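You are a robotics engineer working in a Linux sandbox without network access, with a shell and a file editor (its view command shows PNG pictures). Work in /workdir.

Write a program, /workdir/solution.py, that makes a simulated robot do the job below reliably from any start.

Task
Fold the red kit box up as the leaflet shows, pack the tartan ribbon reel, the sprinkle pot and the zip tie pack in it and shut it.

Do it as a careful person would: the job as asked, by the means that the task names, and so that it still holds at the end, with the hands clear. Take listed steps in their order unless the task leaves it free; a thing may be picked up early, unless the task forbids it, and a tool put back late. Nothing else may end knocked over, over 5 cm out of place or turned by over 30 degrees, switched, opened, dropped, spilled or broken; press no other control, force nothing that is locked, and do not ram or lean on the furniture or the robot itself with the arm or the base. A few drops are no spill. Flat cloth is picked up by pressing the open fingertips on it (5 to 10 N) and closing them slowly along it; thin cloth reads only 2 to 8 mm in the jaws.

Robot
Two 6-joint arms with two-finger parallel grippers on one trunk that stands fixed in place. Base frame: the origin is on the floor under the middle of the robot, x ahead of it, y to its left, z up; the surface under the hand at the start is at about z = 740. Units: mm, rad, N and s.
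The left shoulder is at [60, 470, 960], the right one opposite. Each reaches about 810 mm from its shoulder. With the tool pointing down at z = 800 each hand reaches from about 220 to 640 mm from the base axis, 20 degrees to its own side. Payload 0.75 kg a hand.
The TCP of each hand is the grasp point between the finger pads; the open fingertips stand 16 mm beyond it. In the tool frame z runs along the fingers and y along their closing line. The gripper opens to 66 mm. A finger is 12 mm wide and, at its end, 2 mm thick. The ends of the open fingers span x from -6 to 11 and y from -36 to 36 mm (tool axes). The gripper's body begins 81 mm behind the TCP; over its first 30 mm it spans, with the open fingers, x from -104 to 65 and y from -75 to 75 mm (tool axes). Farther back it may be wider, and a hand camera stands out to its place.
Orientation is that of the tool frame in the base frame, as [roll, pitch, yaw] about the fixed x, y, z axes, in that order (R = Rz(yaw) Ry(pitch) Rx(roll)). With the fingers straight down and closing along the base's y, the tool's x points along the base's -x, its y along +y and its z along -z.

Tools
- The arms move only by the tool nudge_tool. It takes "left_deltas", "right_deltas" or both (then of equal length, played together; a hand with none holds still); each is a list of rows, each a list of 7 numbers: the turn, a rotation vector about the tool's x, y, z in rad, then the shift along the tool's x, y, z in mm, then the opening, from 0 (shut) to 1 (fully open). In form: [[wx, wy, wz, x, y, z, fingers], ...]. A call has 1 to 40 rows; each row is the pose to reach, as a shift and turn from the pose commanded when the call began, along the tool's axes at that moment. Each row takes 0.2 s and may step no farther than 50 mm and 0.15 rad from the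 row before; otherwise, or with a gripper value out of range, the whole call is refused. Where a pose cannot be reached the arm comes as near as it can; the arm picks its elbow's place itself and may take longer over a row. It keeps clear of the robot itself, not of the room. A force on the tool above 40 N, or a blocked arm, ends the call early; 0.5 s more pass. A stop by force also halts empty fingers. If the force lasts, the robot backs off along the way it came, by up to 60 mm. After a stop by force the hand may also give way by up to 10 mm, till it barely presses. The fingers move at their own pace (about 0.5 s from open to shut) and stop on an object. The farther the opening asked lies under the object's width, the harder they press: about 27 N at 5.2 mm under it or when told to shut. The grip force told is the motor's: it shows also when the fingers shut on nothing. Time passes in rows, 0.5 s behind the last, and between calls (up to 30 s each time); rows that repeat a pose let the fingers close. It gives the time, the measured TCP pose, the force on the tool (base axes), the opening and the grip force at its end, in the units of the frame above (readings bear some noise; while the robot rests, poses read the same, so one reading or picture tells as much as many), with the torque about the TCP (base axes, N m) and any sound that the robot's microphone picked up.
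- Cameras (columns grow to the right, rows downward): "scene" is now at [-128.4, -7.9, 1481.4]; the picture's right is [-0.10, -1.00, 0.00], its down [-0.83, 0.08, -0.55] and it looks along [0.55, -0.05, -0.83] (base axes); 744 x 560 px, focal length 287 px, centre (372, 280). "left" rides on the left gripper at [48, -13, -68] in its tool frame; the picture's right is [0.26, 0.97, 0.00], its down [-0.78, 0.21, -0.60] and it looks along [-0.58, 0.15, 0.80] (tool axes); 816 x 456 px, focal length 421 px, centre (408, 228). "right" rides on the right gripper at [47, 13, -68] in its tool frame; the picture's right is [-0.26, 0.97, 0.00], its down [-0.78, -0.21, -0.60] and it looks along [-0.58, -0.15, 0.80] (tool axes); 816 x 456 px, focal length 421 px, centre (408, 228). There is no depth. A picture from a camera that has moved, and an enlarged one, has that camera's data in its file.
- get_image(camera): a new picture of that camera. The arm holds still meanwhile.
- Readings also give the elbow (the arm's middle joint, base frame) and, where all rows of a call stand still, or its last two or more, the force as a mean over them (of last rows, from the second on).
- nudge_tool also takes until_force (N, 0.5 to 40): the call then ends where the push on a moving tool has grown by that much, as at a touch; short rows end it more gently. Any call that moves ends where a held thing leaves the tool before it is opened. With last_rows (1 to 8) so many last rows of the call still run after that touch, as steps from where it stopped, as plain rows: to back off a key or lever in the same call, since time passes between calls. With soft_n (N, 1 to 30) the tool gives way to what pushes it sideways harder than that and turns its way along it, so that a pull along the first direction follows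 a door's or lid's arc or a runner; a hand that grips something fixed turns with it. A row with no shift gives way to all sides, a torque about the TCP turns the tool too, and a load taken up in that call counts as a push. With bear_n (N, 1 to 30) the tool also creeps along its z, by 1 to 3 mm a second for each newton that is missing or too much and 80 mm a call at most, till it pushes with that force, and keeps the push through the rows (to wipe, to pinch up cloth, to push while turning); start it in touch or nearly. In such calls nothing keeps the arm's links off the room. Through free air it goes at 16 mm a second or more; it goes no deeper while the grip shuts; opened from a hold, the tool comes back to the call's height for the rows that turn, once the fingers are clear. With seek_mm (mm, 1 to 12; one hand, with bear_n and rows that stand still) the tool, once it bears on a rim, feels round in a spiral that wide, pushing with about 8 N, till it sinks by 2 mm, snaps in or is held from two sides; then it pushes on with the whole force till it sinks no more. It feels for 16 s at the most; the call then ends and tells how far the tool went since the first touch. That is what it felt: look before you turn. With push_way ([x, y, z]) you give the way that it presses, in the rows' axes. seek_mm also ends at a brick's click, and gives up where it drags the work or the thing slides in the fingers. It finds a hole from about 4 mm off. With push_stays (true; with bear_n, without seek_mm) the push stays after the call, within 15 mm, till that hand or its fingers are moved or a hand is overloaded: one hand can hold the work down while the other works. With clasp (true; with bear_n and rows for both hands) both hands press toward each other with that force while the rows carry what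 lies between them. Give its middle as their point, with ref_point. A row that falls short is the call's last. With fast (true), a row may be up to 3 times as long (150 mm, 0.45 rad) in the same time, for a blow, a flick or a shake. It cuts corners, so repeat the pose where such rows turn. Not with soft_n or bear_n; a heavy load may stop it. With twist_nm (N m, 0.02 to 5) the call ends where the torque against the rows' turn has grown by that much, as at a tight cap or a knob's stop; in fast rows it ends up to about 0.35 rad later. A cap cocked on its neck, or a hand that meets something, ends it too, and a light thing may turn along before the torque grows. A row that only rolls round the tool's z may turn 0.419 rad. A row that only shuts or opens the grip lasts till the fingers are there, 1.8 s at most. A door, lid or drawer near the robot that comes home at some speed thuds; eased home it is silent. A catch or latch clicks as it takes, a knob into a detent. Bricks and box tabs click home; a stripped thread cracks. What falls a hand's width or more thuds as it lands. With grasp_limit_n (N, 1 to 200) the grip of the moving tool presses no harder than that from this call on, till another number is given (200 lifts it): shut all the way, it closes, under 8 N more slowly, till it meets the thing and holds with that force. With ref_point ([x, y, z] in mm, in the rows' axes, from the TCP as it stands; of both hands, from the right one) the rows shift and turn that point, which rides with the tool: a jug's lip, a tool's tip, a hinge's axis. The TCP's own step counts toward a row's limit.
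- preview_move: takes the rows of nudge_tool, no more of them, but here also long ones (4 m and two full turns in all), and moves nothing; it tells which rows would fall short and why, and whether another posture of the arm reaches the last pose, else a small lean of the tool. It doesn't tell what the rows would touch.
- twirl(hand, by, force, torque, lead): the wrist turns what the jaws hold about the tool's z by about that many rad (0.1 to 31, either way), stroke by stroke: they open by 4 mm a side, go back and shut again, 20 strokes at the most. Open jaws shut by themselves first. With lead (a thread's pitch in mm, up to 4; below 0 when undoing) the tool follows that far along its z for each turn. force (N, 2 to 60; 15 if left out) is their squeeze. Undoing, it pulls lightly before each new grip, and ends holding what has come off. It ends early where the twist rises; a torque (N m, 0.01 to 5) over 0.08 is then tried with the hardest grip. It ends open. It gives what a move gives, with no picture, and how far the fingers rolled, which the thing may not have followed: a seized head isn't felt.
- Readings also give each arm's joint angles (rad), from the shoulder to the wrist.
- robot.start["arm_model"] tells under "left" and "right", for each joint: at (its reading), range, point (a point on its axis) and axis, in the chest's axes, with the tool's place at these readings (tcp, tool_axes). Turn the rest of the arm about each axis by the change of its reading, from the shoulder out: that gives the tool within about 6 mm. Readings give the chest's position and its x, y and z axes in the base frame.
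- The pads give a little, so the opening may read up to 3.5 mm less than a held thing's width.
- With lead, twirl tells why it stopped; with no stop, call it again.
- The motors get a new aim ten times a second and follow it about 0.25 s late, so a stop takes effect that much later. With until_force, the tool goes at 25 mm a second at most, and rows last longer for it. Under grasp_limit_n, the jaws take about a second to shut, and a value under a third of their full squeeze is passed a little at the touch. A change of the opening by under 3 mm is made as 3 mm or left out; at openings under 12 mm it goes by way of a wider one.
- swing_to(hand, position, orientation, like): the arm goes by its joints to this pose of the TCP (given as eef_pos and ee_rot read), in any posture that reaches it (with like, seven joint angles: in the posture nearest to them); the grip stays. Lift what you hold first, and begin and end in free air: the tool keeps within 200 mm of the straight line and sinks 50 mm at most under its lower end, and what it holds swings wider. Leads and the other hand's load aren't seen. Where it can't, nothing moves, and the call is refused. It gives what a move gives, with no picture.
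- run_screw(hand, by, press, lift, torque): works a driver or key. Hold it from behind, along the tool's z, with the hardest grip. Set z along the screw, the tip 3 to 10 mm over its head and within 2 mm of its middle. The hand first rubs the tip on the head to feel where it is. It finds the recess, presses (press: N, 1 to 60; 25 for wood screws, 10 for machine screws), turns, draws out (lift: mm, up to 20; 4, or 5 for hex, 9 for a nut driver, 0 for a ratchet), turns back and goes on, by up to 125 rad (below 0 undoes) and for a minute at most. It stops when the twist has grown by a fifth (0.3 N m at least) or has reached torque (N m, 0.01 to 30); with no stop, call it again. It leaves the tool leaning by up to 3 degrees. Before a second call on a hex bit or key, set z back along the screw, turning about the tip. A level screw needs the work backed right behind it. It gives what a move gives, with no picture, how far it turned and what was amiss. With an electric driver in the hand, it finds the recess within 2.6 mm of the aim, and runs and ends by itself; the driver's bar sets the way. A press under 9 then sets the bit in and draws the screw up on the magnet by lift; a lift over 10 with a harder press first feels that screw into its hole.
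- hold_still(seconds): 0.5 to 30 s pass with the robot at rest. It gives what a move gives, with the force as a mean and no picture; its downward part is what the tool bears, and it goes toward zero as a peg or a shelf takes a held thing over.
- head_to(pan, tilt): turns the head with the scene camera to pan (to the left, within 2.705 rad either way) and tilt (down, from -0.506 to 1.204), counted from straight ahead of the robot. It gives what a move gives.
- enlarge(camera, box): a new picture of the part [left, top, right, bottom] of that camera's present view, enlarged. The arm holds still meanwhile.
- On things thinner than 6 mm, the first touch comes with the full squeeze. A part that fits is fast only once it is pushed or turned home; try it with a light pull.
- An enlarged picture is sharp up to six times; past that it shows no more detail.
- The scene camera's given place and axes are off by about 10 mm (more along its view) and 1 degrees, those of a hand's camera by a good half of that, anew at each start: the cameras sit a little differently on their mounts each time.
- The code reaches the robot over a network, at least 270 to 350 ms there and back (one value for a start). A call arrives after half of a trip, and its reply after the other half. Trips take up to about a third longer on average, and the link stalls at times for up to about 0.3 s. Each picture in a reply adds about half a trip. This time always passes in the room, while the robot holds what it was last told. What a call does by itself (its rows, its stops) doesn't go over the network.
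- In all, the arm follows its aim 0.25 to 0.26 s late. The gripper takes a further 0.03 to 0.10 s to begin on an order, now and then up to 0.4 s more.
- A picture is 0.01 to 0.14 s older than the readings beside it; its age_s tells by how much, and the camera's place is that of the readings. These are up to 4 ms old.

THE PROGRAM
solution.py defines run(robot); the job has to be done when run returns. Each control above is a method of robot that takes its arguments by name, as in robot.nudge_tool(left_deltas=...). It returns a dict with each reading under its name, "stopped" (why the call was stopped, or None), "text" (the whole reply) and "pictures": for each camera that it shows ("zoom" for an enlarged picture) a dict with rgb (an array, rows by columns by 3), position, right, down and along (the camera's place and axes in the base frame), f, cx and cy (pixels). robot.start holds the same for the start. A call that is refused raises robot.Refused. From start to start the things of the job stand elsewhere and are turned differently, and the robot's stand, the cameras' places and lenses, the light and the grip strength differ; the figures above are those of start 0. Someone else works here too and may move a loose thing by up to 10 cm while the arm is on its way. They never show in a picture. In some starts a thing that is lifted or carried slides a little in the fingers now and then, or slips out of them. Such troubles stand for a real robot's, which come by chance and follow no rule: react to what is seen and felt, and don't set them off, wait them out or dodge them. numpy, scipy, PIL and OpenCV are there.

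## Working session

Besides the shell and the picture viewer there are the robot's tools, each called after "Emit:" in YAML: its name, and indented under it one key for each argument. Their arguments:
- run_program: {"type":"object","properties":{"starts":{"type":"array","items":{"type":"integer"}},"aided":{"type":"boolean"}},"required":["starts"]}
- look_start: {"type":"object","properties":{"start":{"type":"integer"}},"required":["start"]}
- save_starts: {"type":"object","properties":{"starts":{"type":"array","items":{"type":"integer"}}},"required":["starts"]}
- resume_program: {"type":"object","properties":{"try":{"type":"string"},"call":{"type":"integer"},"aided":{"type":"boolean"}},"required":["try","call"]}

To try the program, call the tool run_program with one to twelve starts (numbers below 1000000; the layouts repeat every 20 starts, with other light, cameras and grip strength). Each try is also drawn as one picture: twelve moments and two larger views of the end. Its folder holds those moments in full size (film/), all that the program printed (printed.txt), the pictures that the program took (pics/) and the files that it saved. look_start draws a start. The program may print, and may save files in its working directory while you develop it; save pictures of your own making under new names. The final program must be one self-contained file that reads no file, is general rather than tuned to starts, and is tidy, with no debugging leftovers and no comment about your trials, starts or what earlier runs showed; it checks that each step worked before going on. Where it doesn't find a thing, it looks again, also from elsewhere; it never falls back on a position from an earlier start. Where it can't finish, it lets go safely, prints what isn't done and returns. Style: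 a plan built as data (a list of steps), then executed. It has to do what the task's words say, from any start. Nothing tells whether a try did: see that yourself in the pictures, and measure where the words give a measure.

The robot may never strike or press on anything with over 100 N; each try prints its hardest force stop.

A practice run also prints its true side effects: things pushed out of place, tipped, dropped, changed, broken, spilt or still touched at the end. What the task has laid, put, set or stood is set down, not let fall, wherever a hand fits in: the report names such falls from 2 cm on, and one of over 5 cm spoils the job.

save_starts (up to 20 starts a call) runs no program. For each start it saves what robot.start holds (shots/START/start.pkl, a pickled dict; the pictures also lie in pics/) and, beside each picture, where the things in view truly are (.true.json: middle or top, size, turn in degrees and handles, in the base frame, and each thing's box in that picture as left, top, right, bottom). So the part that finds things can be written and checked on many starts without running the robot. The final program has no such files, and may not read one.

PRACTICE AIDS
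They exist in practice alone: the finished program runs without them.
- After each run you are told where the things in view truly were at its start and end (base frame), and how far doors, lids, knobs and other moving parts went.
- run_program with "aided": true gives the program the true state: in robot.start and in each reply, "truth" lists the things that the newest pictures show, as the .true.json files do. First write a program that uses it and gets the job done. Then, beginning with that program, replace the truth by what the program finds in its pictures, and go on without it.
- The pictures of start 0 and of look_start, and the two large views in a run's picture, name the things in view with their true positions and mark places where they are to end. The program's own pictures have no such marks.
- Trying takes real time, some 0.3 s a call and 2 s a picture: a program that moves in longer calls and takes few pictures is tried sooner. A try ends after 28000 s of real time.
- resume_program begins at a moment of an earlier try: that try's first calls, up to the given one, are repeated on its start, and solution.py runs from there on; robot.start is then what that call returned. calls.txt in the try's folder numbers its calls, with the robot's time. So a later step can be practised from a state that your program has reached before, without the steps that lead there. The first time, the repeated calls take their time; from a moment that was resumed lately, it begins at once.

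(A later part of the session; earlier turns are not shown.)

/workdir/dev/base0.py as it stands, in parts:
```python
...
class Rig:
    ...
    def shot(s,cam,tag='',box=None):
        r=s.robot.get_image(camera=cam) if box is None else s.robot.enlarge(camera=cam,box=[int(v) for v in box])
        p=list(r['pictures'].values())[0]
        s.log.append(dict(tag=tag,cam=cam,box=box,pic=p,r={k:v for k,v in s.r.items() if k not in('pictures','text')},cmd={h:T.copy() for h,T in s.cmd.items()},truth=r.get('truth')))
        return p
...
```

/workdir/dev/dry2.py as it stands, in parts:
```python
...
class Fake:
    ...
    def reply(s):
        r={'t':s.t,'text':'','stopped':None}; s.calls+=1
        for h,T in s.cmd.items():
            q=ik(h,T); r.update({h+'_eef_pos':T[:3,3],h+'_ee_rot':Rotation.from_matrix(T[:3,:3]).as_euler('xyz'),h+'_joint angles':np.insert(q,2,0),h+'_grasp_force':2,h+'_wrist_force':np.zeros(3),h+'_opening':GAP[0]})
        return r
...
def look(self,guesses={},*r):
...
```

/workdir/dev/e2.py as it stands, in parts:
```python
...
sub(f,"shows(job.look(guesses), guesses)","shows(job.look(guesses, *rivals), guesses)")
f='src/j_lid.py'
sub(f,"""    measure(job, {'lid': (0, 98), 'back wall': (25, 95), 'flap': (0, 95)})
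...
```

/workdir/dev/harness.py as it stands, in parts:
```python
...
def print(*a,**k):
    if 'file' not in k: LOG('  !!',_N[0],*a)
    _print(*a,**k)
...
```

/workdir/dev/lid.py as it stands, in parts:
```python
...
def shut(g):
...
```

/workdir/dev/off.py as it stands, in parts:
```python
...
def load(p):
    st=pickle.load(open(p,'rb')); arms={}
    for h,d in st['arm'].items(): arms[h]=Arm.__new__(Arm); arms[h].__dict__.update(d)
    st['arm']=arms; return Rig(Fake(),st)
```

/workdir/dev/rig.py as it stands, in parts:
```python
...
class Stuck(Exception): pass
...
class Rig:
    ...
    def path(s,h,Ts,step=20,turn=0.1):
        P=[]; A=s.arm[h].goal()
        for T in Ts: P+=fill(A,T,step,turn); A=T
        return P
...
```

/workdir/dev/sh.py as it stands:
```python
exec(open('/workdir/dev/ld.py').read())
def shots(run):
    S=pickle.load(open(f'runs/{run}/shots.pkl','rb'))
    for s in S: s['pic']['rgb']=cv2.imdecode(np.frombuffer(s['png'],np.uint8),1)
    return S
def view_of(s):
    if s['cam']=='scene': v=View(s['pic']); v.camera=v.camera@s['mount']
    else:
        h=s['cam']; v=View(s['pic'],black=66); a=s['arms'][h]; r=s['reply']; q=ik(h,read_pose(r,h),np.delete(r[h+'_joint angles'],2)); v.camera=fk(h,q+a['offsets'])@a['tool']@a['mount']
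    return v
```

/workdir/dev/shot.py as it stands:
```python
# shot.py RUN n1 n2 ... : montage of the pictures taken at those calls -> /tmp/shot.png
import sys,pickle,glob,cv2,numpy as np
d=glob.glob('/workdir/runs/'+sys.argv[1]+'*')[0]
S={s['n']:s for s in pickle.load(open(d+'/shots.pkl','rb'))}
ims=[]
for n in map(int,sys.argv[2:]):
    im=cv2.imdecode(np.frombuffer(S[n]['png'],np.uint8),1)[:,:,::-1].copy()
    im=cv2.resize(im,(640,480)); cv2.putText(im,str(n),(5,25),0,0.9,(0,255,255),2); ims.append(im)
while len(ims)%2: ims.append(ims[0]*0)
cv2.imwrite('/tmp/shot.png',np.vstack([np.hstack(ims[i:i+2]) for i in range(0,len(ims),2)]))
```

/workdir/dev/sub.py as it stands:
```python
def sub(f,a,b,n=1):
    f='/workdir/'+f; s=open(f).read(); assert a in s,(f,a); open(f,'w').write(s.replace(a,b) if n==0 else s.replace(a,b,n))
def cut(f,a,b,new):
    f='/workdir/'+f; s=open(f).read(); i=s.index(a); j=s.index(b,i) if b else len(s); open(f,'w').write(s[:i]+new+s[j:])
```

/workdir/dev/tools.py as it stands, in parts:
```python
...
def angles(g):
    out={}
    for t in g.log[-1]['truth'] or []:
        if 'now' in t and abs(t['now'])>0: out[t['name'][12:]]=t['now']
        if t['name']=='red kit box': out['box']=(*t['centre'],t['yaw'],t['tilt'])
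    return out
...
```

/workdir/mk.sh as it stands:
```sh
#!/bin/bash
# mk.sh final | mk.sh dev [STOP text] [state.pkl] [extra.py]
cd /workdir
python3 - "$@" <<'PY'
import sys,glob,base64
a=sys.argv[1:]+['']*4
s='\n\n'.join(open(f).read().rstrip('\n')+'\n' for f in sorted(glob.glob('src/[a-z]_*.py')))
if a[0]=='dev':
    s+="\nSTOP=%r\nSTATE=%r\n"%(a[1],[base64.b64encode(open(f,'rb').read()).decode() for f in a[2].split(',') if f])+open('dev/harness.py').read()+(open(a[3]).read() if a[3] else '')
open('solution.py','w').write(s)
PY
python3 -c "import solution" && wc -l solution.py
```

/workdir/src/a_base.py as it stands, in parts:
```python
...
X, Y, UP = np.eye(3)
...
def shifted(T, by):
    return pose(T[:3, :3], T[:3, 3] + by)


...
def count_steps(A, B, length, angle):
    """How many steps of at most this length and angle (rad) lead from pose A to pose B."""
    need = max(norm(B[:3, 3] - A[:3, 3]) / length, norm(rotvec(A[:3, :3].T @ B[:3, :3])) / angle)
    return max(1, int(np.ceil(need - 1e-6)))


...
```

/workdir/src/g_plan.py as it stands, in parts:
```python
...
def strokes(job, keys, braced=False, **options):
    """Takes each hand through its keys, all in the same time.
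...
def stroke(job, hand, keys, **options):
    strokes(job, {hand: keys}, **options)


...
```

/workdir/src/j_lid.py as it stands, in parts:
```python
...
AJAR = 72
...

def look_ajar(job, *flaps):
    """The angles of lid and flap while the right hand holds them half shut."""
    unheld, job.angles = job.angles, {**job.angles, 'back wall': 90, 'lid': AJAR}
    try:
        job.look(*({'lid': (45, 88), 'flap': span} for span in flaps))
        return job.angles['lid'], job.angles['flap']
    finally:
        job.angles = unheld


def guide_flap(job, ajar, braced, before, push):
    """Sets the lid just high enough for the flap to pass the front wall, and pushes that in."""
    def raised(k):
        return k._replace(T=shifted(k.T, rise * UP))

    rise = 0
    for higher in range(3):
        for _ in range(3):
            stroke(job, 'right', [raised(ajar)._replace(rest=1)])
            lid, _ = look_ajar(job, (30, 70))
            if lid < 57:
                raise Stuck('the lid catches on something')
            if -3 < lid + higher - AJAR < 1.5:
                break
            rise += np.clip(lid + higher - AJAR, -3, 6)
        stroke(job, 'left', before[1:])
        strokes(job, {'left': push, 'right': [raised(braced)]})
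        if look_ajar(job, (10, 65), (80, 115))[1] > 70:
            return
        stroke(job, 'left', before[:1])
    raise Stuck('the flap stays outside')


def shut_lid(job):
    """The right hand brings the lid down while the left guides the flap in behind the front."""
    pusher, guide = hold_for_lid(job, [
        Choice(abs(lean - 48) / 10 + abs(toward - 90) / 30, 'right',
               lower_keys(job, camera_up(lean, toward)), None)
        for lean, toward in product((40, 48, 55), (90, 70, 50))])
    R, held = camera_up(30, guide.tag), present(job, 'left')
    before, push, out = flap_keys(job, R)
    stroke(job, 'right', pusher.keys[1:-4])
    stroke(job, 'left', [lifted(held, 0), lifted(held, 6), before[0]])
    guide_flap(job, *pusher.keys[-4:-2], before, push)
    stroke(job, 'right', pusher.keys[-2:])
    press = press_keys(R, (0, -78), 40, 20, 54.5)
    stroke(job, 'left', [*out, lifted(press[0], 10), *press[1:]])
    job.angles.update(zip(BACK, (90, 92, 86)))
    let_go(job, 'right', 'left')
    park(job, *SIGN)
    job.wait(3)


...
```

```bash
cd /workdir && cat > /tmp/e1.py <<'E'
import sys; sys.path.insert(0,'dev')
from sub import *
cut('src/j_lid.py','def look_ajar(job, *flaps):','def guide_flap','''def look_ajar(job):
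    """The lid's angle while the right hand holds it half shut, and whether the flap sticks out."""
    unheld, job.angles = job.angles, {**job.angles, 'back wall': 90, 'lid': AJAR}
    try:
        seen = job.look(*({'lid': (45, 88), 'flap': span} for span in ((10, 70), (80, 115))))
        return job.angles['lid'], 'flap' in seen and job.angles['flap'] < 72
    finally:
        job.angles = unheld


''')
sub('src/j_lid.py',"lid, _ = look_ajar(job, (30, 70))","lid, _ = look_ajar(job)")
sub('src/j_lid.py',"if look_ajar(job, (10, 65), (80, 115))[1] > 70:","if not look_ajar(job)[1]:")
E
python3 /tmp/e1.py && cat > dev/x_lowlid.py <<'E'
_la=look_ajar; _K=[0]
def look_ajar(job):
    lid,out=_la(job); _K[0]+=1
    if job.reply['t']<1150 and job.arms['left'].push.any(): _K[0]=99
    return (lid-6 if _K[0]<90 and job.reply['t']<1150 else lid),out
E
./mk.sh dev "" runs/107_start139/state_408.pkl,runs/107_start139/state_445.pkl,runs/107_start139/state_463.pkl dev/x_lowlid.py
```

```text
2471 solution.py
```

Emit:
resume_program:
  try: "107_start139"
  call: 408
  aided: true

```text
start 139: the program ran to its end; ended at 1237 s after 65 calls; force stops 0; side effects: none; picture: runs/111_start139/film.png
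truly, at the start (base frame, mm): red kit box middle [439.0, -287.0, 741.0], turned 179.0 degrees; tartan ribbon reel middle [375.0, 73.0, 756.0], turned -87.0 degrees; red kit box inside top [439.0, -289.0, 743.0], turned 179.0 degrees; sprinkle pot middle [460.0, 77.0, 757.0], turned -87.0 degrees; zip tie pack middle [544.0, 81.0, 754.0], turned -87.0 degrees; trims tray middle [465.0, 77.0, 746.0], turned -87.0 degrees; red kit box inner wall middle [444.0, -103.0, 741.0], turned to 0.0 degrees (shut 90.0, open 0.0); red kit box right side middle [317.0, -284.0, 741.0], turned to 0.0 degrees (shut 90.0, open 0.0); red kit box right front ear middle [320.0, -156.0, 741.0], turned to -0.0 degrees (shut 90.0, open 0.0); red kit box front wall middle [442.0, -160.0, 741.0], turned to -0.0 degrees (shut 90.0, open 0.0); red kit box wall top middle [443.0, -131.0, 741.0], turned to -0.0 degrees (shut 90.0, open 0.0); towel middle [530.0, 283.0, 761.0], its own corners [[664.0, 297.0, 742.0], [591.0, 345.0, 741.0], [395.0, 219.0, 763.0], [521.0, 298.0, 783.0]], 21% lying open; red kit box right back ear middle [314.0, -411.0, 741.0], turned to 0.0 degrees (shut 90.0, open 0.0); red kit box back wall middle [436.0, -414.0, 741.0], turned to -0.0 degrees (shut 90.0, open 0.0); red kit box left side middle [561.0, -290.0, 741.0], turned to 0.0 degrees (shut 90.0, open 0.0); red kit box left front ear middle [564.0, -163.0, 741.0], turned to -0.0 degrees (shut 90.0, open 0.0)
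truly, at the end (base frame, mm): towel middle [530.0, 283.0, 761.0], its own corners [[664.0, 297.0, 742.0], [591.0, 345.0, 741.0], [395.0, 219.0, 763.0], [521.0, 298.0, 783.0]], 21% lying open; red kit box back wall middle [306.0, -259.0, 767.0], turned to 87.6 degrees (shut 90.0, open 0.0); red t-shirt middle [574.0, -853.0, 772.0], its own corners (two of the hem, then the upper outer ends) [[570.0, -774.0, 741.0], [578.0, -846.0, 741.0], [476.0, -902.0, 741.0], [651.0, -798.0, 741.0]], the middle of its top edge [551.0, -937.0, 745.0], 21% lying open; red kit box lid middle [302.0, -164.0, 789.0], turned to 94.3 degrees (shut 90.0, open 0.0)
truly, parts that move: red kit box inner wall turns from 90 (shut) to 0 (open) degrees: 0 at the start, 0 to 91.6 on the way, 90.6 at the end; red kit box right side turns from 90 (shut) to 0 (open) degrees: 0 at the start, 0 to 90 on the way, 90 at the end; red kit box right front ear turns from 90 (shut) to 0 (open) degrees: -0 at the start, -0 to 89.6 on the way, 89.6 at the end; red kit box front wall turns from 90 (shut) to 0 (open) degrees: -0 at the start, -0 to 89.5 on the way, 89.4 at the end; red kit box wall top turns from 90 (shut) to 0 (open) degrees: -0 at the start, -0 to 89.3 on the way, 89.3 at the end; red kit box right back ear turns from 90 (shut) to 0 (open) degrees: 0 at the start, 0 to 90 on the way, 89.5 at the end; red kit box back wall turns from 90 (shut) to 0 (open) degrees: -0 at the start, -0 to 90.5 on the way, 87.6 at the end; red kit box left side turns from 90 (shut) to 0 (open) degrees: 0 at the start, 0 to 90.1 on the way, 90.1 at the end
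```

Emit:
resume_program:
  try: "107_start139"
  call: 463
  aided: true

```text
start 139: the program ran to its end; ended at 1286 s after 24 calls; force stops 0; side effects: none; picture: runs/112_start139/film.png
truly, at the start (base frame, mm): red kit box middle [439.0, -287.0, 741.0], turned 179.0 degrees; tartan ribbon reel middle [375.0, 73.0, 756.0], turned -87.0 degrees; red kit box inside top [439.0, -289.0, 743.0], turned 179.0 degrees; sprinkle pot middle [460.0, 77.0, 757.0], turned -87.0 degrees; zip tie pack middle [544.0, 81.0, 754.0], turned -87.0 degrees; trims tray middle [465.0, 77.0, 746.0], turned -87.0 degrees; red kit box inner wall middle [444.0, -103.0, 741.0], turned to 0.0 degrees (shut 90.0, open 0.0); red kit box right side middle [317.0, -284.0, 741.0], turned to 0.0 degrees (shut 90.0, open 0.0); red kit box right front ear middle [320.0, -156.0, 741.0], turned to -0.0 degrees (shut 90.0, open 0.0); red kit box front wall middle [442.0, -160.0, 741.0], turned to -0.0 degrees (shut 90.0, open 0.0); red kit box wall top middle [443.0, -131.0, 741.0], turned to -0.0 degrees (shut 90.0, open 0.0); towel middle [530.0, 283.0, 761.0], its own corners [[664.0, 297.0, 742.0], [591.0, 345.0, 741.0], [395.0, 219.0, 763.0], [521.0, 298.0, 783.0]], 21% lying open; red kit box right back ear middle [314.0, -411.0, 741.0], turned to 0.0 degrees (shut 90.0, open 0.0); red kit box back wall middle [436.0, -414.0, 741.0], turned to -0.0 degrees (shut 90.0, open 0.0); red kit box left side middle [561.0, -290.0, 741.0], turned to 0.0 degrees (shut 90.0, open 0.0); red kit box left front ear middle [564.0, -163.0, 741.0], turned to -0.0 degrees (shut 90.0, open 0.0)
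truly, at the end (base frame, mm): towel middle [530.0, 283.0, 761.0], its own corners [[664.0, 297.0, 742.0], [591.0, 345.0, 741.0], [395.0, 219.0, 763.0], [521.0, 298.0, 783.0]], 21% lying open; red kit box back wall middle [314.0, -244.0, 767.0], turned to 87.6 degrees (shut 90.0, open 0.0); red t-shirt middle [574.0, -853.0, 772.0], its own corners (two of the hem, then the upper outer ends) [[570.0, -774.0, 741.0], [578.0, -846.0, 741.0], [476.0, -902.0, 741.0], [651.0, -798.0, 741.0]], the middle of its top edge [551.0, -937.0, 745.0], 21% lying open
truly, parts that move: red kit box inner wall turns from 90 (shut) to 0 (open) degrees: 0 at the start, 0 to 84.8 on the way, 84.8 at the end; red kit box right side turns from 90 (shut) to 0 (open) degrees: 0 at the start, 0 to 90 on the way, 90 at the end; red kit box right front ear turns from 90 (shut) to 0 (open) degrees: -0 at the start, -0 to 89.6 on the way, 89.6 at the end; red kit box front wall turns from 90 (shut) to 0 (open) degrees: -0 at the start, -0 to 89.5 on the way, 89.5 at the end; red kit box wall top turns from 90 (shut) to 0 (open) degrees: -0 at the start, -0 to 94.6 on the way, 94.4 at the end; red kit box right back ear turns from 90 (shut) to 0 (open) degrees: 0 at the start, 0 to 89.4 on the way, 89.4 at the end; red kit box back wall turns from 90 (shut) to 0 (open) degrees: -0 at the start, -0 to 88.1 on the way, 87.6 at the end; red kit box left side turns from 90 (shut) to 0 (open) degrees: 0 at the start, 0 to 90.1 on the way, 90.1 at the end
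```

```bash
cd /workdir && sed -E 's/ (wt|iw)[?=][0-9/]+//g' runs/111_start139/detail.txt | cut -c1-190 | tail -n +11 | head -36; echo; sed -E 's/ (wt|iw)[?=][0-9/]+//g' runs/112_start139/detail.txt | cut -c1-190 | tail -n +12 | head -20
```

```text
418 nudg t1094 | l9 at -0 -141 65 short 0 0 0 push 0 0 0 F -4 9 -7 gap 40 grip 0.1 | r0 at 1 50 82 short -1 0 2 push 0 -1 -3 F 4 3 6 gap 0 grip 21.6
419 nudg t1095 | r5 at 1 46 74 short -1 -0 2 push 0 -1 -3 F 5 3 7 gap 0 grip 21.3
  look 420 304 -131 184.9 err -1.5 -0.8 0.1 l=74/74 f=50/48
421 nudg t1098 | r3 at 1 47 70 short -1 -1 2 push 0 -1 -3 F -2 1 5 gap 0 grip 20.9
  look 422 304 -131 184.8 err -1.4 -0.9 0.0 l=77/77 f=50/48
423 nudg t1100 | l4 at -0 -125 79 short 0 1 0 push 0 0 0 F 5 -10 2 gap 40 grip 0.1 | r0 at 1 47 70 short -2 -1 2 push 0 -1 -3 F -2 1 5 gap 0 grip 20.9
424 nudg t1104 | l13 at 0 -82 68 short -0 -5 -5 push -0 6 0 F 5 -12 2 gap 40 grip 0.1 | r13 at 5 47 68 short -5 -1 4 push -0 -2 -8 F -3 1 2 gap 0 grip 21.3
  look 428 295 -152 189.2 err -9.9 -1.7 6.1 l=76/86 f?53/48
429 nudg t1112 | l0 at -17 -99 69 short -2 -6 -6 push 0 6 0 F 3 -7 2 gap 40 grip 0.2 | r15 at 1 40 61 short -1 2 0 push -0 -1 -12 F 5 1 17 gap 0 grip 21.2
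430 nudg t1117 | l21 at 2 -74 57 short -1 1 0 push 0 0 -20 F -3 11 17 gap 40 grip 0.9 | r0 at -0 40 59 short 0 2 2 push -0 -1 -12 F 2 0 11 gap 0 grip 20.8
431 nudg t1119 | l0 at 2 -75 55 short -2 1 2 push 0 0 -20 F -3 8 19 gap 40 grip 0.0 | r5 at -1 41 87 short 1 1 -1 push 0 0 0 F -6 -2 -7 gap 0 grip 21.5
432 nudg t1121 | l7 at 2 -73 81 short -1 -0 1 push 0 0 0 F -1 0 -5 gap 40 grip 0.1
433 nudg t1125 | r17 at 31 407 247 short 2 2 -2 push 0 0 0 F -2 1 -6 gap 0 grip 20.9
434 nudg t1131 | l24 at -131 -619 244 short -2 1 1 push 0 0 0 F -8 2 -1 gap 40 grip 0.1
435 hold t1135
  look 436 302 -158 182.8 err 0.2 -2.1 0.2 bw=49/50 l=58/55 f=-4/-2
  look 437 302 -158 182.8 err 0.2 -2.1 0.2 rw?94/92 lw=95/93
FOLD THE FLAP try 0 call 437 t 1135
  plan 437 r 4.5 None l 2.2 -90 cpu 0.7
438 nudg t1143 | l19 at -2 -96 78 short 2 1 -1 push 0 0 0 F 4 -8 5 gap 40 grip 0.2
  look 439 302 -158 182.8 err 0.3 -1.3 0.1
440 nudg t1145 | l1 at -2 -94 77 short 2 0 -1 push 0 0 0 F 4 -7 4 gap 40 grip 0.0
441 nudg t1147 | l7 at 1 -96 56 short -1 1 1 push 0 0 -15 F -2 2 18 gap 40 grip 0.1
  look 442 302 -157 182.8 err 0.4 -0.9 0.1
443 nudg t1151 | l0 at 1 -96 56 short -1 1 1 push 0 0 -15 F -1 1 18 gap 40 grip 0.0 | r13 at 1 65 294 short -1 0 -0 push 0 0 0 F 5 7 -5 gap 44 grip 0.0
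444 nudg t1160 | l0 at 1 -96 56 short -1 1 1 push 0 0 -15 F -2 1 20 gap 40 grip 0.1 | r40 at 1 237 198 short -1 -126 78 push 0 0 0 F -1 -3 3 gap 2 grip 26.8
445 nudg t1166 | l0 at 1 -96 56 short -1 2 1 push 0 0 -15 F -1 3 17 gap 40 grip 0.1 | r24 at 1 111 275 short -1 -0 0 push 0 0 0 F 6 9 -1 gap 24 grip 0.0
  look 449 302 -157 182.8 err 1.0 -8.1 0.3 bw?49/29 l?58/40 f?-4/48
450 nudg t1176 | l0 at 1 -96 56 short -1 2 1 push 0 0 -15 F -0 1 18 gap 40 grip 0.1 | r15 at -6 405 243 short 0 -1 1 push 0 0 0 F -1 -1 4 gap 24 grip 0.2
  look 451 302 -156 182.7 err 0.0 -0.6 0.2 bw=40/41 l=41/40 f=43/48
SHUT THE LID try 1 call 451 t 1176
  plan 451 r 1.6 None l 2.2 -90 cpu 0.7
452 nudg t1181 | l6 at -0 -92 82 short -0 -2 0 push 0 0 0 F 1 -0 -7 gap 40 grip 0.0
453 nudg t1182 | l1 at -0 -94 78 short 0 -0 -1 push 0 0 0 F 0 1 3 gap 40 grip 0.2
454 nudg t1184 | l6 at -1 -96 56 short 1 2 1 push 0 0 -15 F -3 6 17 gap 40 grip 0.1
  look 455 303 -156 182.9 err 1.1 -1.2 0.3 f=43/48

  look 474 311 -145 181.1 err -1.3 -5.0 0.3 l=74/79 f=48/45
475 nudg t1252 | r2 at -1 46 77 short 1 -0 0 push 0 -1 -3 F -6 -3 -6 gap 0 grip 19.8
  look 476 311 -144 181.2 err -1.6 -3.8 0.3 l=71/75 f=48/45
477 nudg t1255 | l5 at 1 -129 86 short -1 1 0 push 0 0 0 F 6 -9 2 gap 40 grip 0.1 | r0 at -1 48 77 short 1 -1 -0 push -0 -1 -3 F -5 -3 -6 gap 0 grip 20.1
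478 nudg t1258 | l14 at 2 -84 64 short -2 -3 -1 push -0 6 0 F 6 -14 2 gap 40 grip 0.0 | r14 at -1 47 78 short 1 -1 -1 push -0 -2 -8 F -3 3 0 gap 0 grip 19.9
  look 479 311 -145 181.0 err -1.3 -5.0 0.1 l=69/74 f?42/109
480 nudg t1262 | l0 at 2 -88 56 short -2 0 7 push -0 6 0 F 3 -11 -3 gap 40 grip 0.0 | r10 at -1 42 68 short 1 1 -7 push -0 -1 -12 F 14 12 32 gap 0 grip 19.8
481 nudg t1267 | l20 at 3 -77 49 short -3 3 8 push 0 0 -20 F -3 4 21 gap 40 grip 0.1 | r0 at 0 43 57 short -0 -1 4 push -0 -1 -12 F 2 2 10 gap 0 grip 19.6
482 nudg t1269 | l0 at 3 -77 49 short -3 3 8 push 0 0 -20 F -2 4 21 gap 40 grip 0.1 | r5 at -1 41 87 short 1 1 -1 push 0 0 0 F -6 -3 -7 gap 0 grip 19.8
483 nudg t1271 | l7 at 1 -73 83 short -1 -1 -1 push 0 0 0 F 0 0 -6 gap 40 grip 0.1
484 nudg t1276 | r19 at -9 415 246 short 0 0 -1 push 0 0 0 F -1 -1 -5 gap 0 grip 20.3
485 nudg t1282 | l24 at -25 -625 245 short -3 1 -1 push 0 0 0 F -9 -0 1 gap 40 grip 0.0
486 hold t1285
  look 487 312 -146 181.0 err 0.3 -4.7 -0.1 bw=92/88 l=94/94 f?86/85
END 487 t 1285 cpu 6
```

```bash
cd /workdir && cat > /tmp/e1.py <<'E'
import sys; sys.path.insert(0,'dev')
from sub import *
cut('src/j_lid.py','def look_ajar(job):','def shut_lid','''def look_ajar(job):
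    """The lid's angle while the right hand holds it half shut."""
    unheld, job.angles = job.angles, {**job.angles, 'back wall': 90, 'lid': AJAR}
    try:
        job.look({'lid': (45, 88)})
        return job.angles['lid']
    finally:
        job.angles = unheld


def guide_flap(job, ajar, braced, before, push):
    """Sets the lid just high enough for the flap to pass the front wall, and pushes that in."""
    rise = 0
    for _ in range(3):
        stroke(job, 'right', [ajar._replace(T=shifted(ajar.T, rise * UP), rest=1)])
        lid = look_ajar(job)
        if lid < 57:
            raise Stuck('the lid catches on something')
        if -3 < lid - AJAR < 1.5:
            break
        rise += np.clip(lid - AJAR, -3, 6)
    stroke(job, 'left', before[1:])
    strokes(job, {'left': push, 'right': [braced._replace(T=shifted(braced.T, rise * UP))]})
    box = job.box
    if look_ajar(job) > 82 or count_steps(box, job.box, 13, 0.09) > 1:
        raise Stuck('the flap stays outside')


''')
E
python3 /tmp/e1.py
awk '/^TUCK/{on=1} /^LIFT/{on=0} on' runs/107_start138/detail.txt | cut -c1-210; echo; head -20 runs/107_start130/log.txt | cut -c1-200
```

```text
TUCK THE INNER WALL IN try 0 call 234 t 618
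  plan 234 l 0.9 0 r 0.1 (20,65) cpu 0.1
235 nudg t622 | r7 at 17 60 29 short -1 1 -0 push 0 0 0 F 0 -1 -5 gap 60 grip 0.1
236 nudg t629 | r32 at 16 62 85 short 0 0 -0 push 0 0 0 F -6 -8 -4 gap 60 grip 0.1
  look 237 373 -69 177.4 err 6.1 2.6 0.9 
238 nudg t631 | r3 at 15 62 24 short -0 -0 -1 push 0 0 0 F 0 -2 3 gap 60 grip 0.0
239 nudg t634 | r7 at 16 65 3 short -0 -2 1 push 0 0 -15 F -1 -4 24 gap 60 grip 0.1
  look 240 373 -69 177.4 err 6.1 2.5 0.9 
241 nudg t636 | l4 at -1 -206 82 short 1 0 -2 push 0 0 0 F -0 0 -6 gap 0 grip 23.8 | r0 at 16 65 3 short -0 -2 1 push 0 0 -15 F -1 -4 23 gap 60 grip 0.1
242 nudg t645 | l40 at -0 -89 41 short 0 -4 -35 push 0 0 0 F 8 -12 11 gap 30 grip 1.1 | r0 at 16 65 3 short -0 -3 1 push 0 0 -15 F -1 -3 21 gap 60 grip 0.1
243 nudg t649 | l13 at 1 -89 9 short -1 -3 -3 push 0 0 0 F -11 19 1 gap 26 grip 3.5 | r0 at 16 65 3 short -0 -3 1 push 0 0 -15 F 1 -2 22 gap 60 grip 0.1
244 nudg t652 | l13 at 1 -97 10 short -1 -1 -9 push 0 0 -17 F 11 -15 26 gap 8 grip 26.3 | r0 at 16 65 3 short -0 -3 1 push 0 0 -15 F -1 -2 20 gap 60 grip 0.1
   # 245 a hand was blocked stopped in row 2 (left hand): the force on the tool passed its limit at 40 N (the readings are from after the stop); the commanded pose is now the measured one [('l', [2.0, -97.0, 3.
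  !! 245 Trying to tuck the inner wall in: a hand was blocked.
246 nudg t656 | l9 at 2 -97 47 short -1 -0 1 push 0 0 0 F 1 -1 -6 gap 66 grip 0.1
247 nudg t658 | r9 at 23 71 47 short 1 -1 0 push 0 0 0 F -6 -7 -6 gap 66 grip 0.1
248 nudg t663 | l16 at 69 -547 246 short 1 -0 -2 push 0 0 0 F -9 -2 2 gap 66 grip 0.1
249 swin t664 | l0 at 71 -548 245 short -1 1 -1 push 0 0 0 F -10 -0 2 gap 66 grip 0.1
250 nudg t665 | l1 at 72 -548 245 short -1 1 -1 push 0 0 0 F -10 -1 2 gap 66 grip 0.1
251 swin t666 | l0 at 72 -548 245 short -2 1 -0 push 0 0 0 F -8 -1 2 gap 66 grip 0.0
252 nudg t675 | r40 at -15 448 220 short 38 44 24 push 0 0 0 F -8 -0 -0 gap 66 grip 0.0
253 nudg t677 | r7 at 22 492 244 short 1 0 0 push 0 0 0 F -9 2 -0 gap 66 grip 0.0
254 swin t678 | r0 at 23 492 245 short -0 0 -0 push 0 0 0 F -9 2 1 gap 66 grip 0.0
255 nudg t679 | r1 at 23 492 244 short -0 0 -0 push 0 0 0 F -9 2 1 gap 66 grip 0.0
256 swin t680 | r0 at 23 492 244 short -1 0 -0 push 0 0 0 F -8 2 -0 gap 66 grip 0.0
  look 257 374 -72 177.3 err 6.5 2.1 0.8 fw=87/90 wt?84/82 iw?96/97

FIND THE BLANK try 0 call 0 t 0
  spot 5 thing 621 -85 353.7 merit 1.00 
  spot 5 thing 386 272 358.3 merit 0.99 
  spot 6 tartan 299 276 0.0 merit 0.96 err -5.0 15.3 yaw 0 tilt 0
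  spot 6 sprink 383 272 0.0 merit 1.00 err -6.0 14.1 yaw 0 tilt 0
  spot 6 zip ti 467 270 88.0 merit 1.00 err -6.6 15.7 yaw 0 tilt 0
  !! 56 Trying to find the blank: a hand camera saw too little of it.
FIND THE BLANK try 1 call 58 t 118
  spot 63 thing 621 -86 354.3 merit 1.00 
  spot 63 thing 385 272 358.3 merit 0.99 
  spot 64 tartan 299 276 0.0 merit 0.95 err -5.0 15.3 yaw 0 tilt 0
  spot 64 sprink 383 272 0.0 merit 1.00 err -6.4 14.1 yaw 0 tilt 0
  spot 64 zip ti 467 270 88.0 merit 1.00 err -7.0 15.7 yaw 0 tilt 0
  !! 114 Trying to find the blank: a hand camera saw too little of it.
FIND THE BLANK try 2 call 116 t 238
  spot 121 thing 621 -86 354.0 merit 1.00 
  spot 121 thing 385 272 358.3 merit 0.99 
  spot 122 tartan 299 276 0.0 merit 0.95 err -5.0 15.3 yaw 0 tilt 0
  spot 122 sprink 383 272 0.0 merit 1.00 err -6.0 14.1 yaw 0 tilt 0
  spot 122 zip ti 467 270 88.0 merit 1.00 err -7.0 15.7 yaw 0 tilt 0
```

```bash
cd /workdir && sed -n 150,334p src/i_walls.py
```

```text
def fold_ear(job, side, end):
    name, s, e = f'{side} {end} ear', SIGN[side], 1 if end == 'back' else -1

    def work(B):
        for hand, yaws, leans, flip in product(
                SIGN, product((0, 20), (60, 75, 88)),
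                ((0, 0), (20, 20), (8, 27), (14, 35), (18, 41), (35, 35)), (1, -1)):
            keys = ear_keys(side, end, bearing(B, hand, (96 * s, 98 * e)), leans, yaws, flip,
                            job.angles[name], overbend(job, name))
            cost = abs(yaws[1] - 75) / 30 + (leans[1] / 25) ** 2 + (leans[0] != leans[1]) / 2
            yield Choice(cost, hand, keys, None)

    levers = {(x, y): np.hypot(x - 96 * s, y - 98 * e)
              for x, y in product((-50, 0, 50), (-130, -55, 0, 55))}
    spots = [(*spot, max(7, lever / 10 - 12)) for spot, lever in levers.items() if lever > 110]
    planner = with_holder(job, work, (name, f'{side} side'), SIGN, spots)
    work, hold = arrange(job, (370, -90), planner, ease=3)
    hold_down(job, hold)
    reach(job, work.hand, work.keys)
    stroke(job, work.hand, work.keys[1:])


# ---------------------------------------------------------------------------- the rolled front wall

FRONT = ROLL + ('right front ear', 'left front ear')
TUCKED = dict(zip(ROLL, (90, 84, 96)))
BASE_SPOTS = list(product((0, 20, 45), (30, 65), [15]))


def rolled(angles):
    return place('inner wall', dict(zip(ROLL, angles)))


def front_strokes(x, lean, flip, tilts, force=11):
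    """The strokes that come up to the inner wall's edge, pry it up and push the front panels over.

    The tool's tilt falls from the first of tilts to the second while prying, so that the elbow
    does the lifting; the shoulder of a stretched arm is too weak for it.
    """
    end, make = 210.5 if 35 < abs(x) < 71 else 207.5, scooper(-Y, lean, flip, tilts[0])

    def at(angles, depth, push, step):
        tilt = np.interp(sum(angles), (0, 44, 96), tilts)
        point, way = behind(rolled(angles), (x, -end, 0), -Y, depth + end - 207.5, tilt)
        return scooper(-Y, lean, flip, tilt)(point, push * way + min(push, 1.5) * UP, step)

    come = [make((x, -end - 9, 40)), make((x, -end - 9, -1), -3 * UP, 6, rest=1),
            make((x, -end, -1), force * (0.9 * Y - 0.25 * UP), 2)]
    pry = [at(angles, depth, force, 3) for angles, depth in (
        ((2, 1, 1), 1), ((4, 4, 3), 1), ((7, 7, 5), 2), ((12, 11, 7), 3), ((22, 14, 8), 4))]
    over = [at(*stage) for stage in (
        ((40, 24, 10), 8, 5, 7), ((56, 30, 10), 12, 4, 7), ((68, 36, 10), 14, 4, 7),
        ((45, 26, 6), 14, 0, 12), ((26, 20, 2), 14, 0, 12), ((12, 14, 0), 14, 0, 12))]
    return come, pry, over + [make((x, -end - 12, 50), step=12)]


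def scoop_front(job, tag, wanted):
    """Between the keys of the prying, the force on the jaws tells how hard the finger bears."""
    (come, pry, over), force = front_strokes(*tag), 11
    reach(job, 'left', come)
    stroke(job, 'left', come[1:], braced=True)
    for n in range(len(pry)):
        borne = 2 * job.reading('left', 'grasp_force')
        force = force + np.clip(0.7 * (wanted - borne), -3, 3 - n) if borne > 4 else 5
        k, lag = front_strokes(*tag, force)[1][n], max(0, shortfall(job, 'left')[2])
        stroke(job, 'left', [k._replace(T=shifted(k.T, lag * UP))], braced=True)
    stroke(job, 'left', over, braced=True)


def front_is_up(job):
    return job.angles['front wall'] + job.angles['wall top'] > 20


def raise_front(job):
    liked = 30 if job.attempt % 2 else 22
    work = [Choice((lean / 4) ** 2 + (x / 60) ** 2 + (tilts[0] != liked) * (0.5 + job.attempt), 'left',
                   sum(front_strokes(x, lean, flip, tilts), []), (x, lean, flip, tilts))
            for x, lean, flip, tilts in product((-20, 0, 20, 53), (0, 4, 8), (1, -1),
                                                ((22, 14, 22), (30, 20, 36)))]
    planner = with_holder(job, work, FRONT, ['right'], [(x, y, 19) for x, y, _ in BASE_SPOTS],
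                          lambda tag, spot: askew(tag[0] - spot[0]))
    work, hold = arrange(job, (350, -90), planner)
    hold_down(job, hold)
    for force in (15, 12, 16, 13):
        scoop_front(job, work.tag, force)
        job.look({'front wall': (0, 45), 'wall top': (0, 24)})
        if front_is_up(job):
            break


def jaws(outer, inner, tilt, flip, push=NOTHING, step=5):
    """The key with the fingertips at two points and the tool tilted about the line between."""
    y = unit(np.subtract(inner, outer))
    R = turn(y, tilt) @ frame(y * y[2] - UP, flip * y)
    return key(R, np.add(outer, inner) / 2, tip(), norm(np.subtract(inner, outer)), push, step)


def tuck_keys(x, tilt, flip, sprung):
    """One finger stands the front wall up; the other rolls the inner wall over and down.

    It first presses close behind the wall top, so that this crease is bent before the next,
    and at last it rises a little, so that the tabs don't jam on the base. The final two keys
    pinch the walls together and drag the tabs down into their slots.
    """
    def astride(inner, lean, gap, push=NOTHING, step=6):
        return jaws(inner - gap * arc(Y, lean), inner, tilt, flip, push, step)

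    stages = [((25, 30, 0), 30, 38, 30, 2), ((45, 38, 0), 32, 45, 54, 2),
              ((65, 42, 2), 36, 45, 54, 2), ((83, 46, 4), 36, 45, 54, 2),
              ((89, 56, 8), 26, 38, 38, 4), ((89, 72, 10), 17, 30, 29, 8),
              ((89, 90, 14), 14, 22, 24, 12), ((89, 90, 28), 24, 14, 31, 7),
              ((89, 88, 44), 32, 5, 34, 6)]
    if sprung:
        keys = [astride(np.array([x, -122, 112]), 40, 52)]
        stages[:5] = ((50, 55, 30), 24, 40, 52, 0), ((70, 55, 30), 24, 40, 50, 2), (
            (87, 56, 24), 22, 38, 42, 3)
    else:
        keys = [astride(np.array([x, *p]), 24, 0.5, step=9) for p in ((-205, 80), (-200, 34))]
    for angles, down, lean, gap, force in stages:
        F = rolled(angles)
        push = force * unit(F[:3, 2] - UP) + 3 * Y * (force > 4)
        keys.append(astride(apply(F, (x, -159.5 - down, 0)), lean, gap, push))
    for outer, inner, force in (((-105, 24), (-68, 22), 4), ((-105, 10), (-68, 8), 1),
                                ((-105, 6), (-80, 5.5), 0), ((-106, 6), (-91, 7), 0),
                                ((-103, 1), (-93, 1), 17)):
        keys.append(jaws((x, *outer), (x, *inner), tilt, flip, -force * UP, 4))
    return keys[:-1] + [keys[-2]._replace(gap=0, rest=5), keys[-1]._replace(gap=0, step=2, rest=2)]


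def look_at_roll(job):
    if job.clicks > 1:
        job.angles.update(TUCKED)
    measure(job, {'front wall': (0, 96), 'wall top': (0, 96), 'inner wall': (0, 112)})


def roll_is_down(job):
    return job.clicks > 1 and job.angles['front wall'] > 82 and job.angles['wall top'] > 60


def roll_down(job, keys):
    """Rolls the inner wall down and works its tabs into their slots, pinching hard and lightly."""
    reach(job, 'left', keys)
    stroke(job, 'left', keys[1:-3])
    low = keys[-1]._replace(push=-10 * UP, rest=8)
    for squeeze, part in ((200, keys[-3:]), (6, [low]), (200, [low]), (5, [low]), (2, [low])) * 3:
        stroke(job, 'left', part, grasp_limit_n=squeeze)
        if job.clicks > 1:
            break
    home, wide = job.reading('left', 'opening') < 13, low._replace(gap=60)
    stroke(job, 'left', [lifted(low, 0), lifted(wide, 9, 2)._replace(rest=2)])
    stroke(job, 'left', [lifted(wide, 75)], grasp_limit_n=200)
    if not home:
        job.angles.update(zip(ROLL, (50, 50, 60)))
        raise Stuck('the inner wall does not come home')
    job.angles.update(TUCKED)
    job.look()


def press_home(job, hold):
    """Presses the wall top level, and harder if the tabs have not yet clicked."""
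    work = [Choice((lean / 10) ** 2 + (x / 40) ** 2, 'left',
                   press_keys(leaning(lean, -90, flip), (x, -96.5), 30, 14, 54), None)
            for x, lean, flip in product((0, 30), (0, 12, 24), (1, -1))]
    work = best_pair(Room(job, job.box, FRONT).rank(work), [hold])[1]
    if work is None:
        raise Stuck('the hand finds no posture for pressing the tabs')
    reach(job, 'left', work.keys)
    stroke(job, 'left', work.keys[1:2])
    for force in (15, 20, 25):
        stroke(job, 'left', [work.keys[2]._replace(push=-force * UP, rest=3)])
        if job.clicks > 1:
            break
    let_go(job, 'left')


def tuck_front(job):
    sprung = job.angles['front wall'] > 44
    work = [Choice((x / 20) ** 2 + (tilt / 12) ** 2, 'left', tuck_keys(x, tilt, flip, sprung), x)
            for x, tilt, flip in product((0, 20), (0, 12, -12, 22, -22), (1, -1))]
    work, hold = arrange(job, (360, -90), with_holder(job, work, FRONT, ['right'], BASE_SPOTS))
    hold_down(job, hold)
    roll_down(job, work.keys)
    press_home(job, hold)
```

```bash
cd /workdir && cat src/h_calib.py; cat dev/cal3.py; awk '/^TUCK/{on=1} /^LIFT/{on=0} on' runs/107_start132/detail.txt | cut -c1-210 | sed -n 8,16p
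```

```text
# ---------------------------------------------------------------------------- calibration

Sighting = namedtuple('Sighting', 'view points pixels normals')
LOOSE = np.array([.03, .03, .06, 25, 25, 15])


def misfit(sighting, camera):
    view, points, pixels, normals = sighting
    return ((view.project(camera, points) - pixels) * normals).sum(1)


def finger_outline(view, mount, gap):
    """Points on the fingers' outline as their hand's camera sees it, and the way out of it."""
    points, normals = [], []
    for side in (1, -1):
        corners = np.array([(x, side * (gap / 2 + y), TIP_Z - d) for d in (0, 38)
                            for x in (TIP_X[0] - .365 * d, TIP_X[1] + .194 * d)
                            for y in (.103 * d - .19, 1.56 + .459 * d)])
        pixels = view.project(mount, corners)
        hull = cv2.convexHull(np.float32(pixels), returnPoints=False)[:, 0]
        for a, b in zip(hull, np.roll(hull, -1)):
            n = int(min(norm(pixels[b] - pixels[a]) / 3, 25)) * (min(a, b) < 4)
            normal = unit((pixels[b] - pixels[a])[::-1] * (1, -1))
            points += [corners[a] + (corners[b] - corners[a]) * (k + .5) / n for k in range(n)]
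            normals += [normal * np.sign(normal @ (pixels[a] - pixels.mean(0)))] * n
    return np.array(points), np.array(normals)


def finger_sighting(view, light, mount, gap, reach):
    points, normals = finger_outline(view, mount, gap)
    pixels = view.project(mount, points)
    across = sample(light, pixels[:, None]
                    + np.arange(-reach - 4, reach + 4.5)[:, None] * normals[:, None])
    good = (across[:, :-6] < 1) & (across[:, 6:] > np.maximum(across[:, :-6] + 0.3, 1))
    offset, found = peaks(across[:, 4:-2] - across[:, 2:-4], good, 4 * reach)
    found &= view.inside(pixels, reach)
    pixels = pixels + offset[:, None] * normals
    return Sighting(view, points[found], pixels[found], normals[found])


def fit_mount(arm, groups):
    """Finds how the camera truly sits on its hand, from groups of (view, opening).

    In the mean of the views with one opening, the dark fingers stand out from all else.
    """
    view, means = groups[0][0][0], []
    for group in groups:
        light = np.mean([v.rgb.max(2) for v, _ in group], 0)
        level = 0.8 * cv2.threshold(np.uint8(light), 0, 255, cv2.THRESH_OTSU)[0]
        means.append((light / level, np.mean([gap for _, gap in group])))
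    shifts, merit = np.array(list(product(np.arange(-24, 25, 2.0), repeat=3))), 0
    for light, gap in means:
        points, normals = finger_outline(view, arm.told_mount, gap)
        pixels = view.project(arm.told_mount, points - shifts[:, None] @ arm.told_mount[:3, :3].T)
        inner, outer = (np.clip(sample(light, pixels + d * normals), .7, 1.2) for d in (-7, 7))
        merit += (outer - inner).mean(1)
    x, spread = np.r_[NOTHING, shifts[np.argmax(merit)]], np.repeat((.012, 8), 3)
    for reach in (14, 6, 3):
        seen = [finger_sighting(view, light, arm.told_mount @ twist(x), gap, reach)
                for light, gap in means]

        def errors(x):
            return np.concatenate([misfit(s, arm.told_mount @ twist(x)) for s in seen] + [x / spread])
        x = least_squares(errors, x, x_scale=spread, loss='cauchy', f_scale=reach / 4).x
    arm.mount = arm.told_mount @ twist(x)


def fit_arms(job, sightings, rough):
    """Finds the blank's place and the arms' joint offsets from (hand, joints, sighting)."""
    spread = np.r_[15, 15, 1.7, np.tile([.02] * 6 + [.005, .005, .001, 2, 2, 1], 2)]

    def unpack(x):
        box = on_table(*(x[:3] + (rough[0, 3], rough[1, 3], heading(rough))))
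        return box, {hand: (y[:6], twist(y[6:])) for hand, y in zip(SIGN, x[3:].reshape(2, 12))}

    def errors(x):
        box, arms = unpack(x)
        return np.concatenate([
            misfit(s, inv(box) @ fk(hand, q + arms[hand][0]) @ arms[hand][1] @ job.arms[hand].mount)
            * np.sqrt(12 / len(s.points)) for hand, q, s in sightings] + [0.7 * x / spread])

    solution = least_squares(errors, 0 * spread, x_scale=spread, loss='soft_l1')
    job.box, arms = unpack(solution.x)
    for hand, arm in job.arms.items():
        arm.offsets, arm.tool = arms[hand]
    return np.sqrt((solution.fun ** 2).sum() / 12 / len(sightings))


def vantage_points(job, hand, count=8):
    """Varied poses from which the hand's camera sees much of the blank's outline."""
    random, room = np.random.default_rng(job.attempt), Room(job, job.box, least=35)
    outline, found = box_points(job.box, FLAT)[OUTLINE[3]], []
    for _ in range(6000):
        R = turn(UP, random.uniform(0, 360)) @ turn(X, random.uniform(0, 35))
        R = R @ turn(UP, random.uniform(0, 360)) @ DOWN
        T = pose(R, random.uniform((-130, -200, 70), (130, 200, 170)))
        seen = apply(inv(job.box @ T @ job.arms[hand].mount), outline)
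        u, v = (seen[:, :2] / np.maximum(seen[:, 2:], 1)).T
        shown = (np.abs(u) < .95) & (v > -.53) & (v < np.where(np.abs(u) < .3, .53, -.28))
        choice = shown.sum() > 28 and room.rate(Choice(0, hand, [Key(T, FULL_GAP)], None))
        if choice and choice.cost < 2.5 and margin(ik(hand, job.box @ shifted(T, 70 * UP))) > 0.2:
            found.append((job.box @ T, ik(hand, job.box @ T)))
            if len(found) == 60:
                break
    if len(found) < count:
        raise Stuck(f'the {hand} hand cannot look at the blank')
    known, chosen = np.eye(6) * 1e-3, []
    for _ in range(count):
        gains = [J.T @ J for J in (jacobian(hand, q) * np.repeat((1, .1), 3)[:, None]
                                   for _, q in found)]
        best = int(np.argmax([np.linalg.slogdet(known + gain)[1] for gain in gains]))
        known += gains[best]
        chosen.append(found.pop(best))
    return [T for T, _ in sorted(chosen, key=lambda pair: pair[1][5])]


def find_blank(job):
    """Finds the flat blank, turning the head if need be; gives its view and the camera over it."""
    pan, tilt = job.reply['head pan, tilt']
    for turned in (None, (0, 0.95), (0.5, 0.95), (-0.5, 0.95), (pan, tilt)):
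        if turned:
            job.call('head_to', pan=float(turned[0]), tilt=float(turned[1]))
        for B in search(job.overview(), FLAT, (400, -100), range(0, 360, 5)):
            view = job.zoom(box_points(B, FLAT), 12)
            fit = view.refine(inv(B) @ view.camera, FLAT, LOOSE, 0, (40, 24, 12, 6, 3, 3))
            if fit.share > 0.7:
                B = view.camera @ inv(fit.camera)
                job.box = on_table(B[0, 3], B[1, 3], heading(B))
                return view, fit.camera
    raise Stuck('the flat blank is not to be seen')


def set_scene_camera(job, view, over_box):
    """Corrects the scene camera so that it sees the blank where that is known to be."""
    correction = inv(view.camera) @ job.box @ over_box
    job.scene_mount = job.scene_mount @ correction
    job.scene.camera, view.camera = job.scene.camera @ correction, view.camera @ correction


def survey(job):
    """Finds the things around the box that hands and box have to keep clear of."""
    view = job.overview()
    job.things = {'platform': PLATFORM, **dict(enumerate(red_heaps(view, job.box)))}
    for name, shape, xs, ys, least in (('leaflet', LEAFLET, (430, 780), (-480, 230), 0.45),
                                       ('tray', TRAY, (260, 660), (-80, 480), 0.6)):
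        spans = np.arange(*xs, 7.0), np.arange(*ys, 7.0), np.arange(-30, 31, 3.0)
        block, merit = spot_shape(view, shape, spans, (6, 3, 3))
        if merit > least:
            job.things[name] = block
    spot_items(job, ITEMS, job.things['tray'].pose[:2, 3] if 'tray' in job.things else (420, 200))


def sight_blank(job, hand, joints, view, reaches):
    """The blank's outline in a hand camera's view, as a list of one sighting or none."""
    arm = job.arms[hand]
    camera = inv(job.box) @ fk(hand, joints + arm.offsets) @ arm.tool @ arm.mount
    fit = view.refine(camera, FLAT, 2 * LOOSE, 0, reaches)
    edges = view.match(view.edges(fit.camera, FLAT), 3)
    found = Sighting(view, edges.point, edges.pixel, edges.normal)
    return [(hand, joints, found)] * int(fit.share > 0.75)


def calibrate(job):
    """Finds the blank, and from its outline the errors of both arms and all three cameras."""
    for hand, arm in job.arms.items():
        arm.offsets, arm.tool = np.zeros(6), np.eye(4)
        job.swing(hand, PARKED[hand])
    view, over_box = find_blank(job)
    set_scene_camera(job, view, over_box)
    survey(job)
    rough, shots, sightings = job.box, [], []
    for hand in ('right', 'left'):
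        fingers = []
        for k, T in enumerate(vantage_points(job, hand)):
            go(job, hand, T, 40 if k % 2 else FULL_GAP)
            job.wait(0.6)
            shots.append((hand, job.joints(hand), job.hand_view(hand)))
            fingers.append((shots[-1][2], job.reading(hand, 'opening')))
        park(job, hand)
        fit_mount(job.arms[hand], (fingers[::2], fingers[1::2]))
    for shot in shots:
        sightings += sight_blank(job, *shot, (70, 45, 25, 12, 6, 4))
        if len(sightings) > 1:
            fit_arms(job, sightings, rough)
    sightings = sum((sight_blank(job, *shot, (16, 8, 4)) for shot in shots), [])
    if min(sum(seen[0] == hand for seen in sightings) for hand in SIGN) < 6:
        raise Stuck('a hand camera saw too little of it')
    error = fit_arms(job, sightings, rough)
    if max(norm(arm.tool[:3, 3]) for arm in job.arms.values()) > 6:
        raise Stuck('what the hand cameras saw does not fit together')
    set_scene_camera(job, view, over_box)
    before = job.box
    job.look()
    if count_steps(before, job.box, 2.5, 0.012) > 1 or error > 2.5:
        raise Moved('the blank did not lie still')
    job.calibrated = True
    survey(job)
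exec(open('/workdir/dev/cal2.py').read())
for r in sys.argv[1:]:
    T=true_box(r)
    for cs in calib_sets(r):
        job,sh=mkjob(cs); rough=job.box; sightings=[]
        for shot in sh:
            sightings+=sight_blank(job,*shot,(70,45,25,12,6,4))
            if len(sightings)>1: fit_arms(job,sightings,rough)
        sh2=[v.refine(inv(job.box)@fk(h,q+job.arms[h].offsets)@job.arms[h].tool@job.arms[h].mount,FLAT,2*LOOSE,0,(16,8,4)).share for h,q,v in sh]
        sightings=sum((sight_blank(job,*shot,(16,8,4)) for shot in sh),[]); e=fit_arms(job,sightings,rough)
        print(r,len(sightings),'e %.2f'%e,'low',np.sort(sh2)[:3],'box err',(job.box-T)[:2,3].round(0),*[str((inv(a.told_mount)@a.mount)[:3,3].round(1))+'t%.1f'%norm(a.tool[:3,3]) for a in job.arms.values()],flush=True)
266 nudg t698 | r6 at -2 32 2 short -3 -1 2 push 0 0 -11 F 0 -1 17 gap 0 grip 24.8
267 nudg t701 | r12 at 5 -58 3 short 1 -8 1 push 0 0 -11 F 3 13 18 gap 0 grip 25.1
  look 268 333 -134 180.1 err -6.1 -0.6 0.1 
269 nudg t702 | r1 at -0 23 3 short 2 -8 1 push 0 0 -11 F 3 12 16 gap 0 grip 25.7
  look 270 331 -126 180.2 err -5.7 -0.8 0.2 
271 nudg t705 | r6 at -2 30 29 short 0 0 -1 push 0 0 0 F 2 1 -8 gap 0 grip 24.9
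  plan 271 l 3.4 20 r 1.1 (20,65) cpu 1.5
272 nudg t710 | r18 at 19 61 56 short -1 -1 -1 push 0 0 0 F -6 -7 -3 gap 60 grip 0.1
  look 273 331 -126 180.3 err -5.8 -0.7 0.1 
```

```bash
cd /workdir && cat dev/cal2.py | cut -c1-220; python3 dev/cal3.py 107_start130 2>&1 | tail -5; python3 - <<'E'
import pickle
S=pickle.load(open('/workdir/runs/107_start130/shots.pkl','rb'))
print([(s['n'],s['cam']) for s in S if s['n']<58])
E
```

```text
exec(open('/workdir/dev/sh.py').read())
def calib_sets(run):
    S=shots(run); out=[]; cur=[]
    for s in S:
        if s['cam'] in SIGN:
            cur.append(s)
            if len(cur)==16: out.append(cur); cur=[]
        else: cur=[]
    return out
def true_box(run):
    for s in shots(run):
        for t in s['truth'] or []:
            if t['name']=='red kit box': return on_table(*t['centre'][:2],t['yaw'])
def mkjob(cs):
    job=Job.__new__(Job); job.arms={}; job.box=cs[0]['box']; job.attempt=0
    for h in SIGN:
        a=job.arms[h]=Arm.__new__(Arm); a.__dict__.update(cs[0]['arms'][h]); a.offsets=np.zeros(6); a.tool=np.eye(4); a.mount=a.told_mount
    sh=[]
    for s in cs:
        h=s['cam']; r=s['reply']; q=ik(h,read_pose(r,h),np.delete(r[h+'_joint angles'],2)); v=View(s['pic'],black=66); v.camera=fk(h,q)@job.arms[h].mount
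        sh.append((h,q,v,r[h+'_opening']))
    for h in SIGN:
        f=[(v,g) for hh,q,v,g in sh if hh==h]; fit_mount(job.arms[h],(f[::2],f[1::2]))
    return job,[x[:3] for x in sh]
xyh=lambda B:'%.0f,%.0f,%.1f'%(B[0,3],B[1,3],heading(B)%360)
107_start130 13 e 0.68 low [0.2  0.55 0.69] box err [-3.  4.] [-2.9  1.3  3. ]t1.4 [ 1.5 -4.8  4.5]t1.1
107_start130 13 e 0.69 low [0.22 0.44 0.73] box err [-1.  3.] [-2.9  1.3  3. ]t1.2 [ 1.4 -4.8  4.4]t1.7
107_start130 14 e 0.68 low [0.66 0.74 0.78] box err [-3.  4.] [-2.9  1.3  3. ]t0.8 [ 1.5 -4.8  4.4]t0.6
[(3, 'scene'), (4, 'scene'), (5, 'scene'), (6, 'scene'), (9, 'right'), (12, 'right'), (15, 'right'), (18, 'right'), (21, 'right'), (24, 'right'), (27, 'right'), (30, 'right'), (34, 'left'), (37, 'left'), (40, 'left'), (43, 'left'), (46, 'left'), (49, 'left'), (52, 'left'), (55, 'left')]
```

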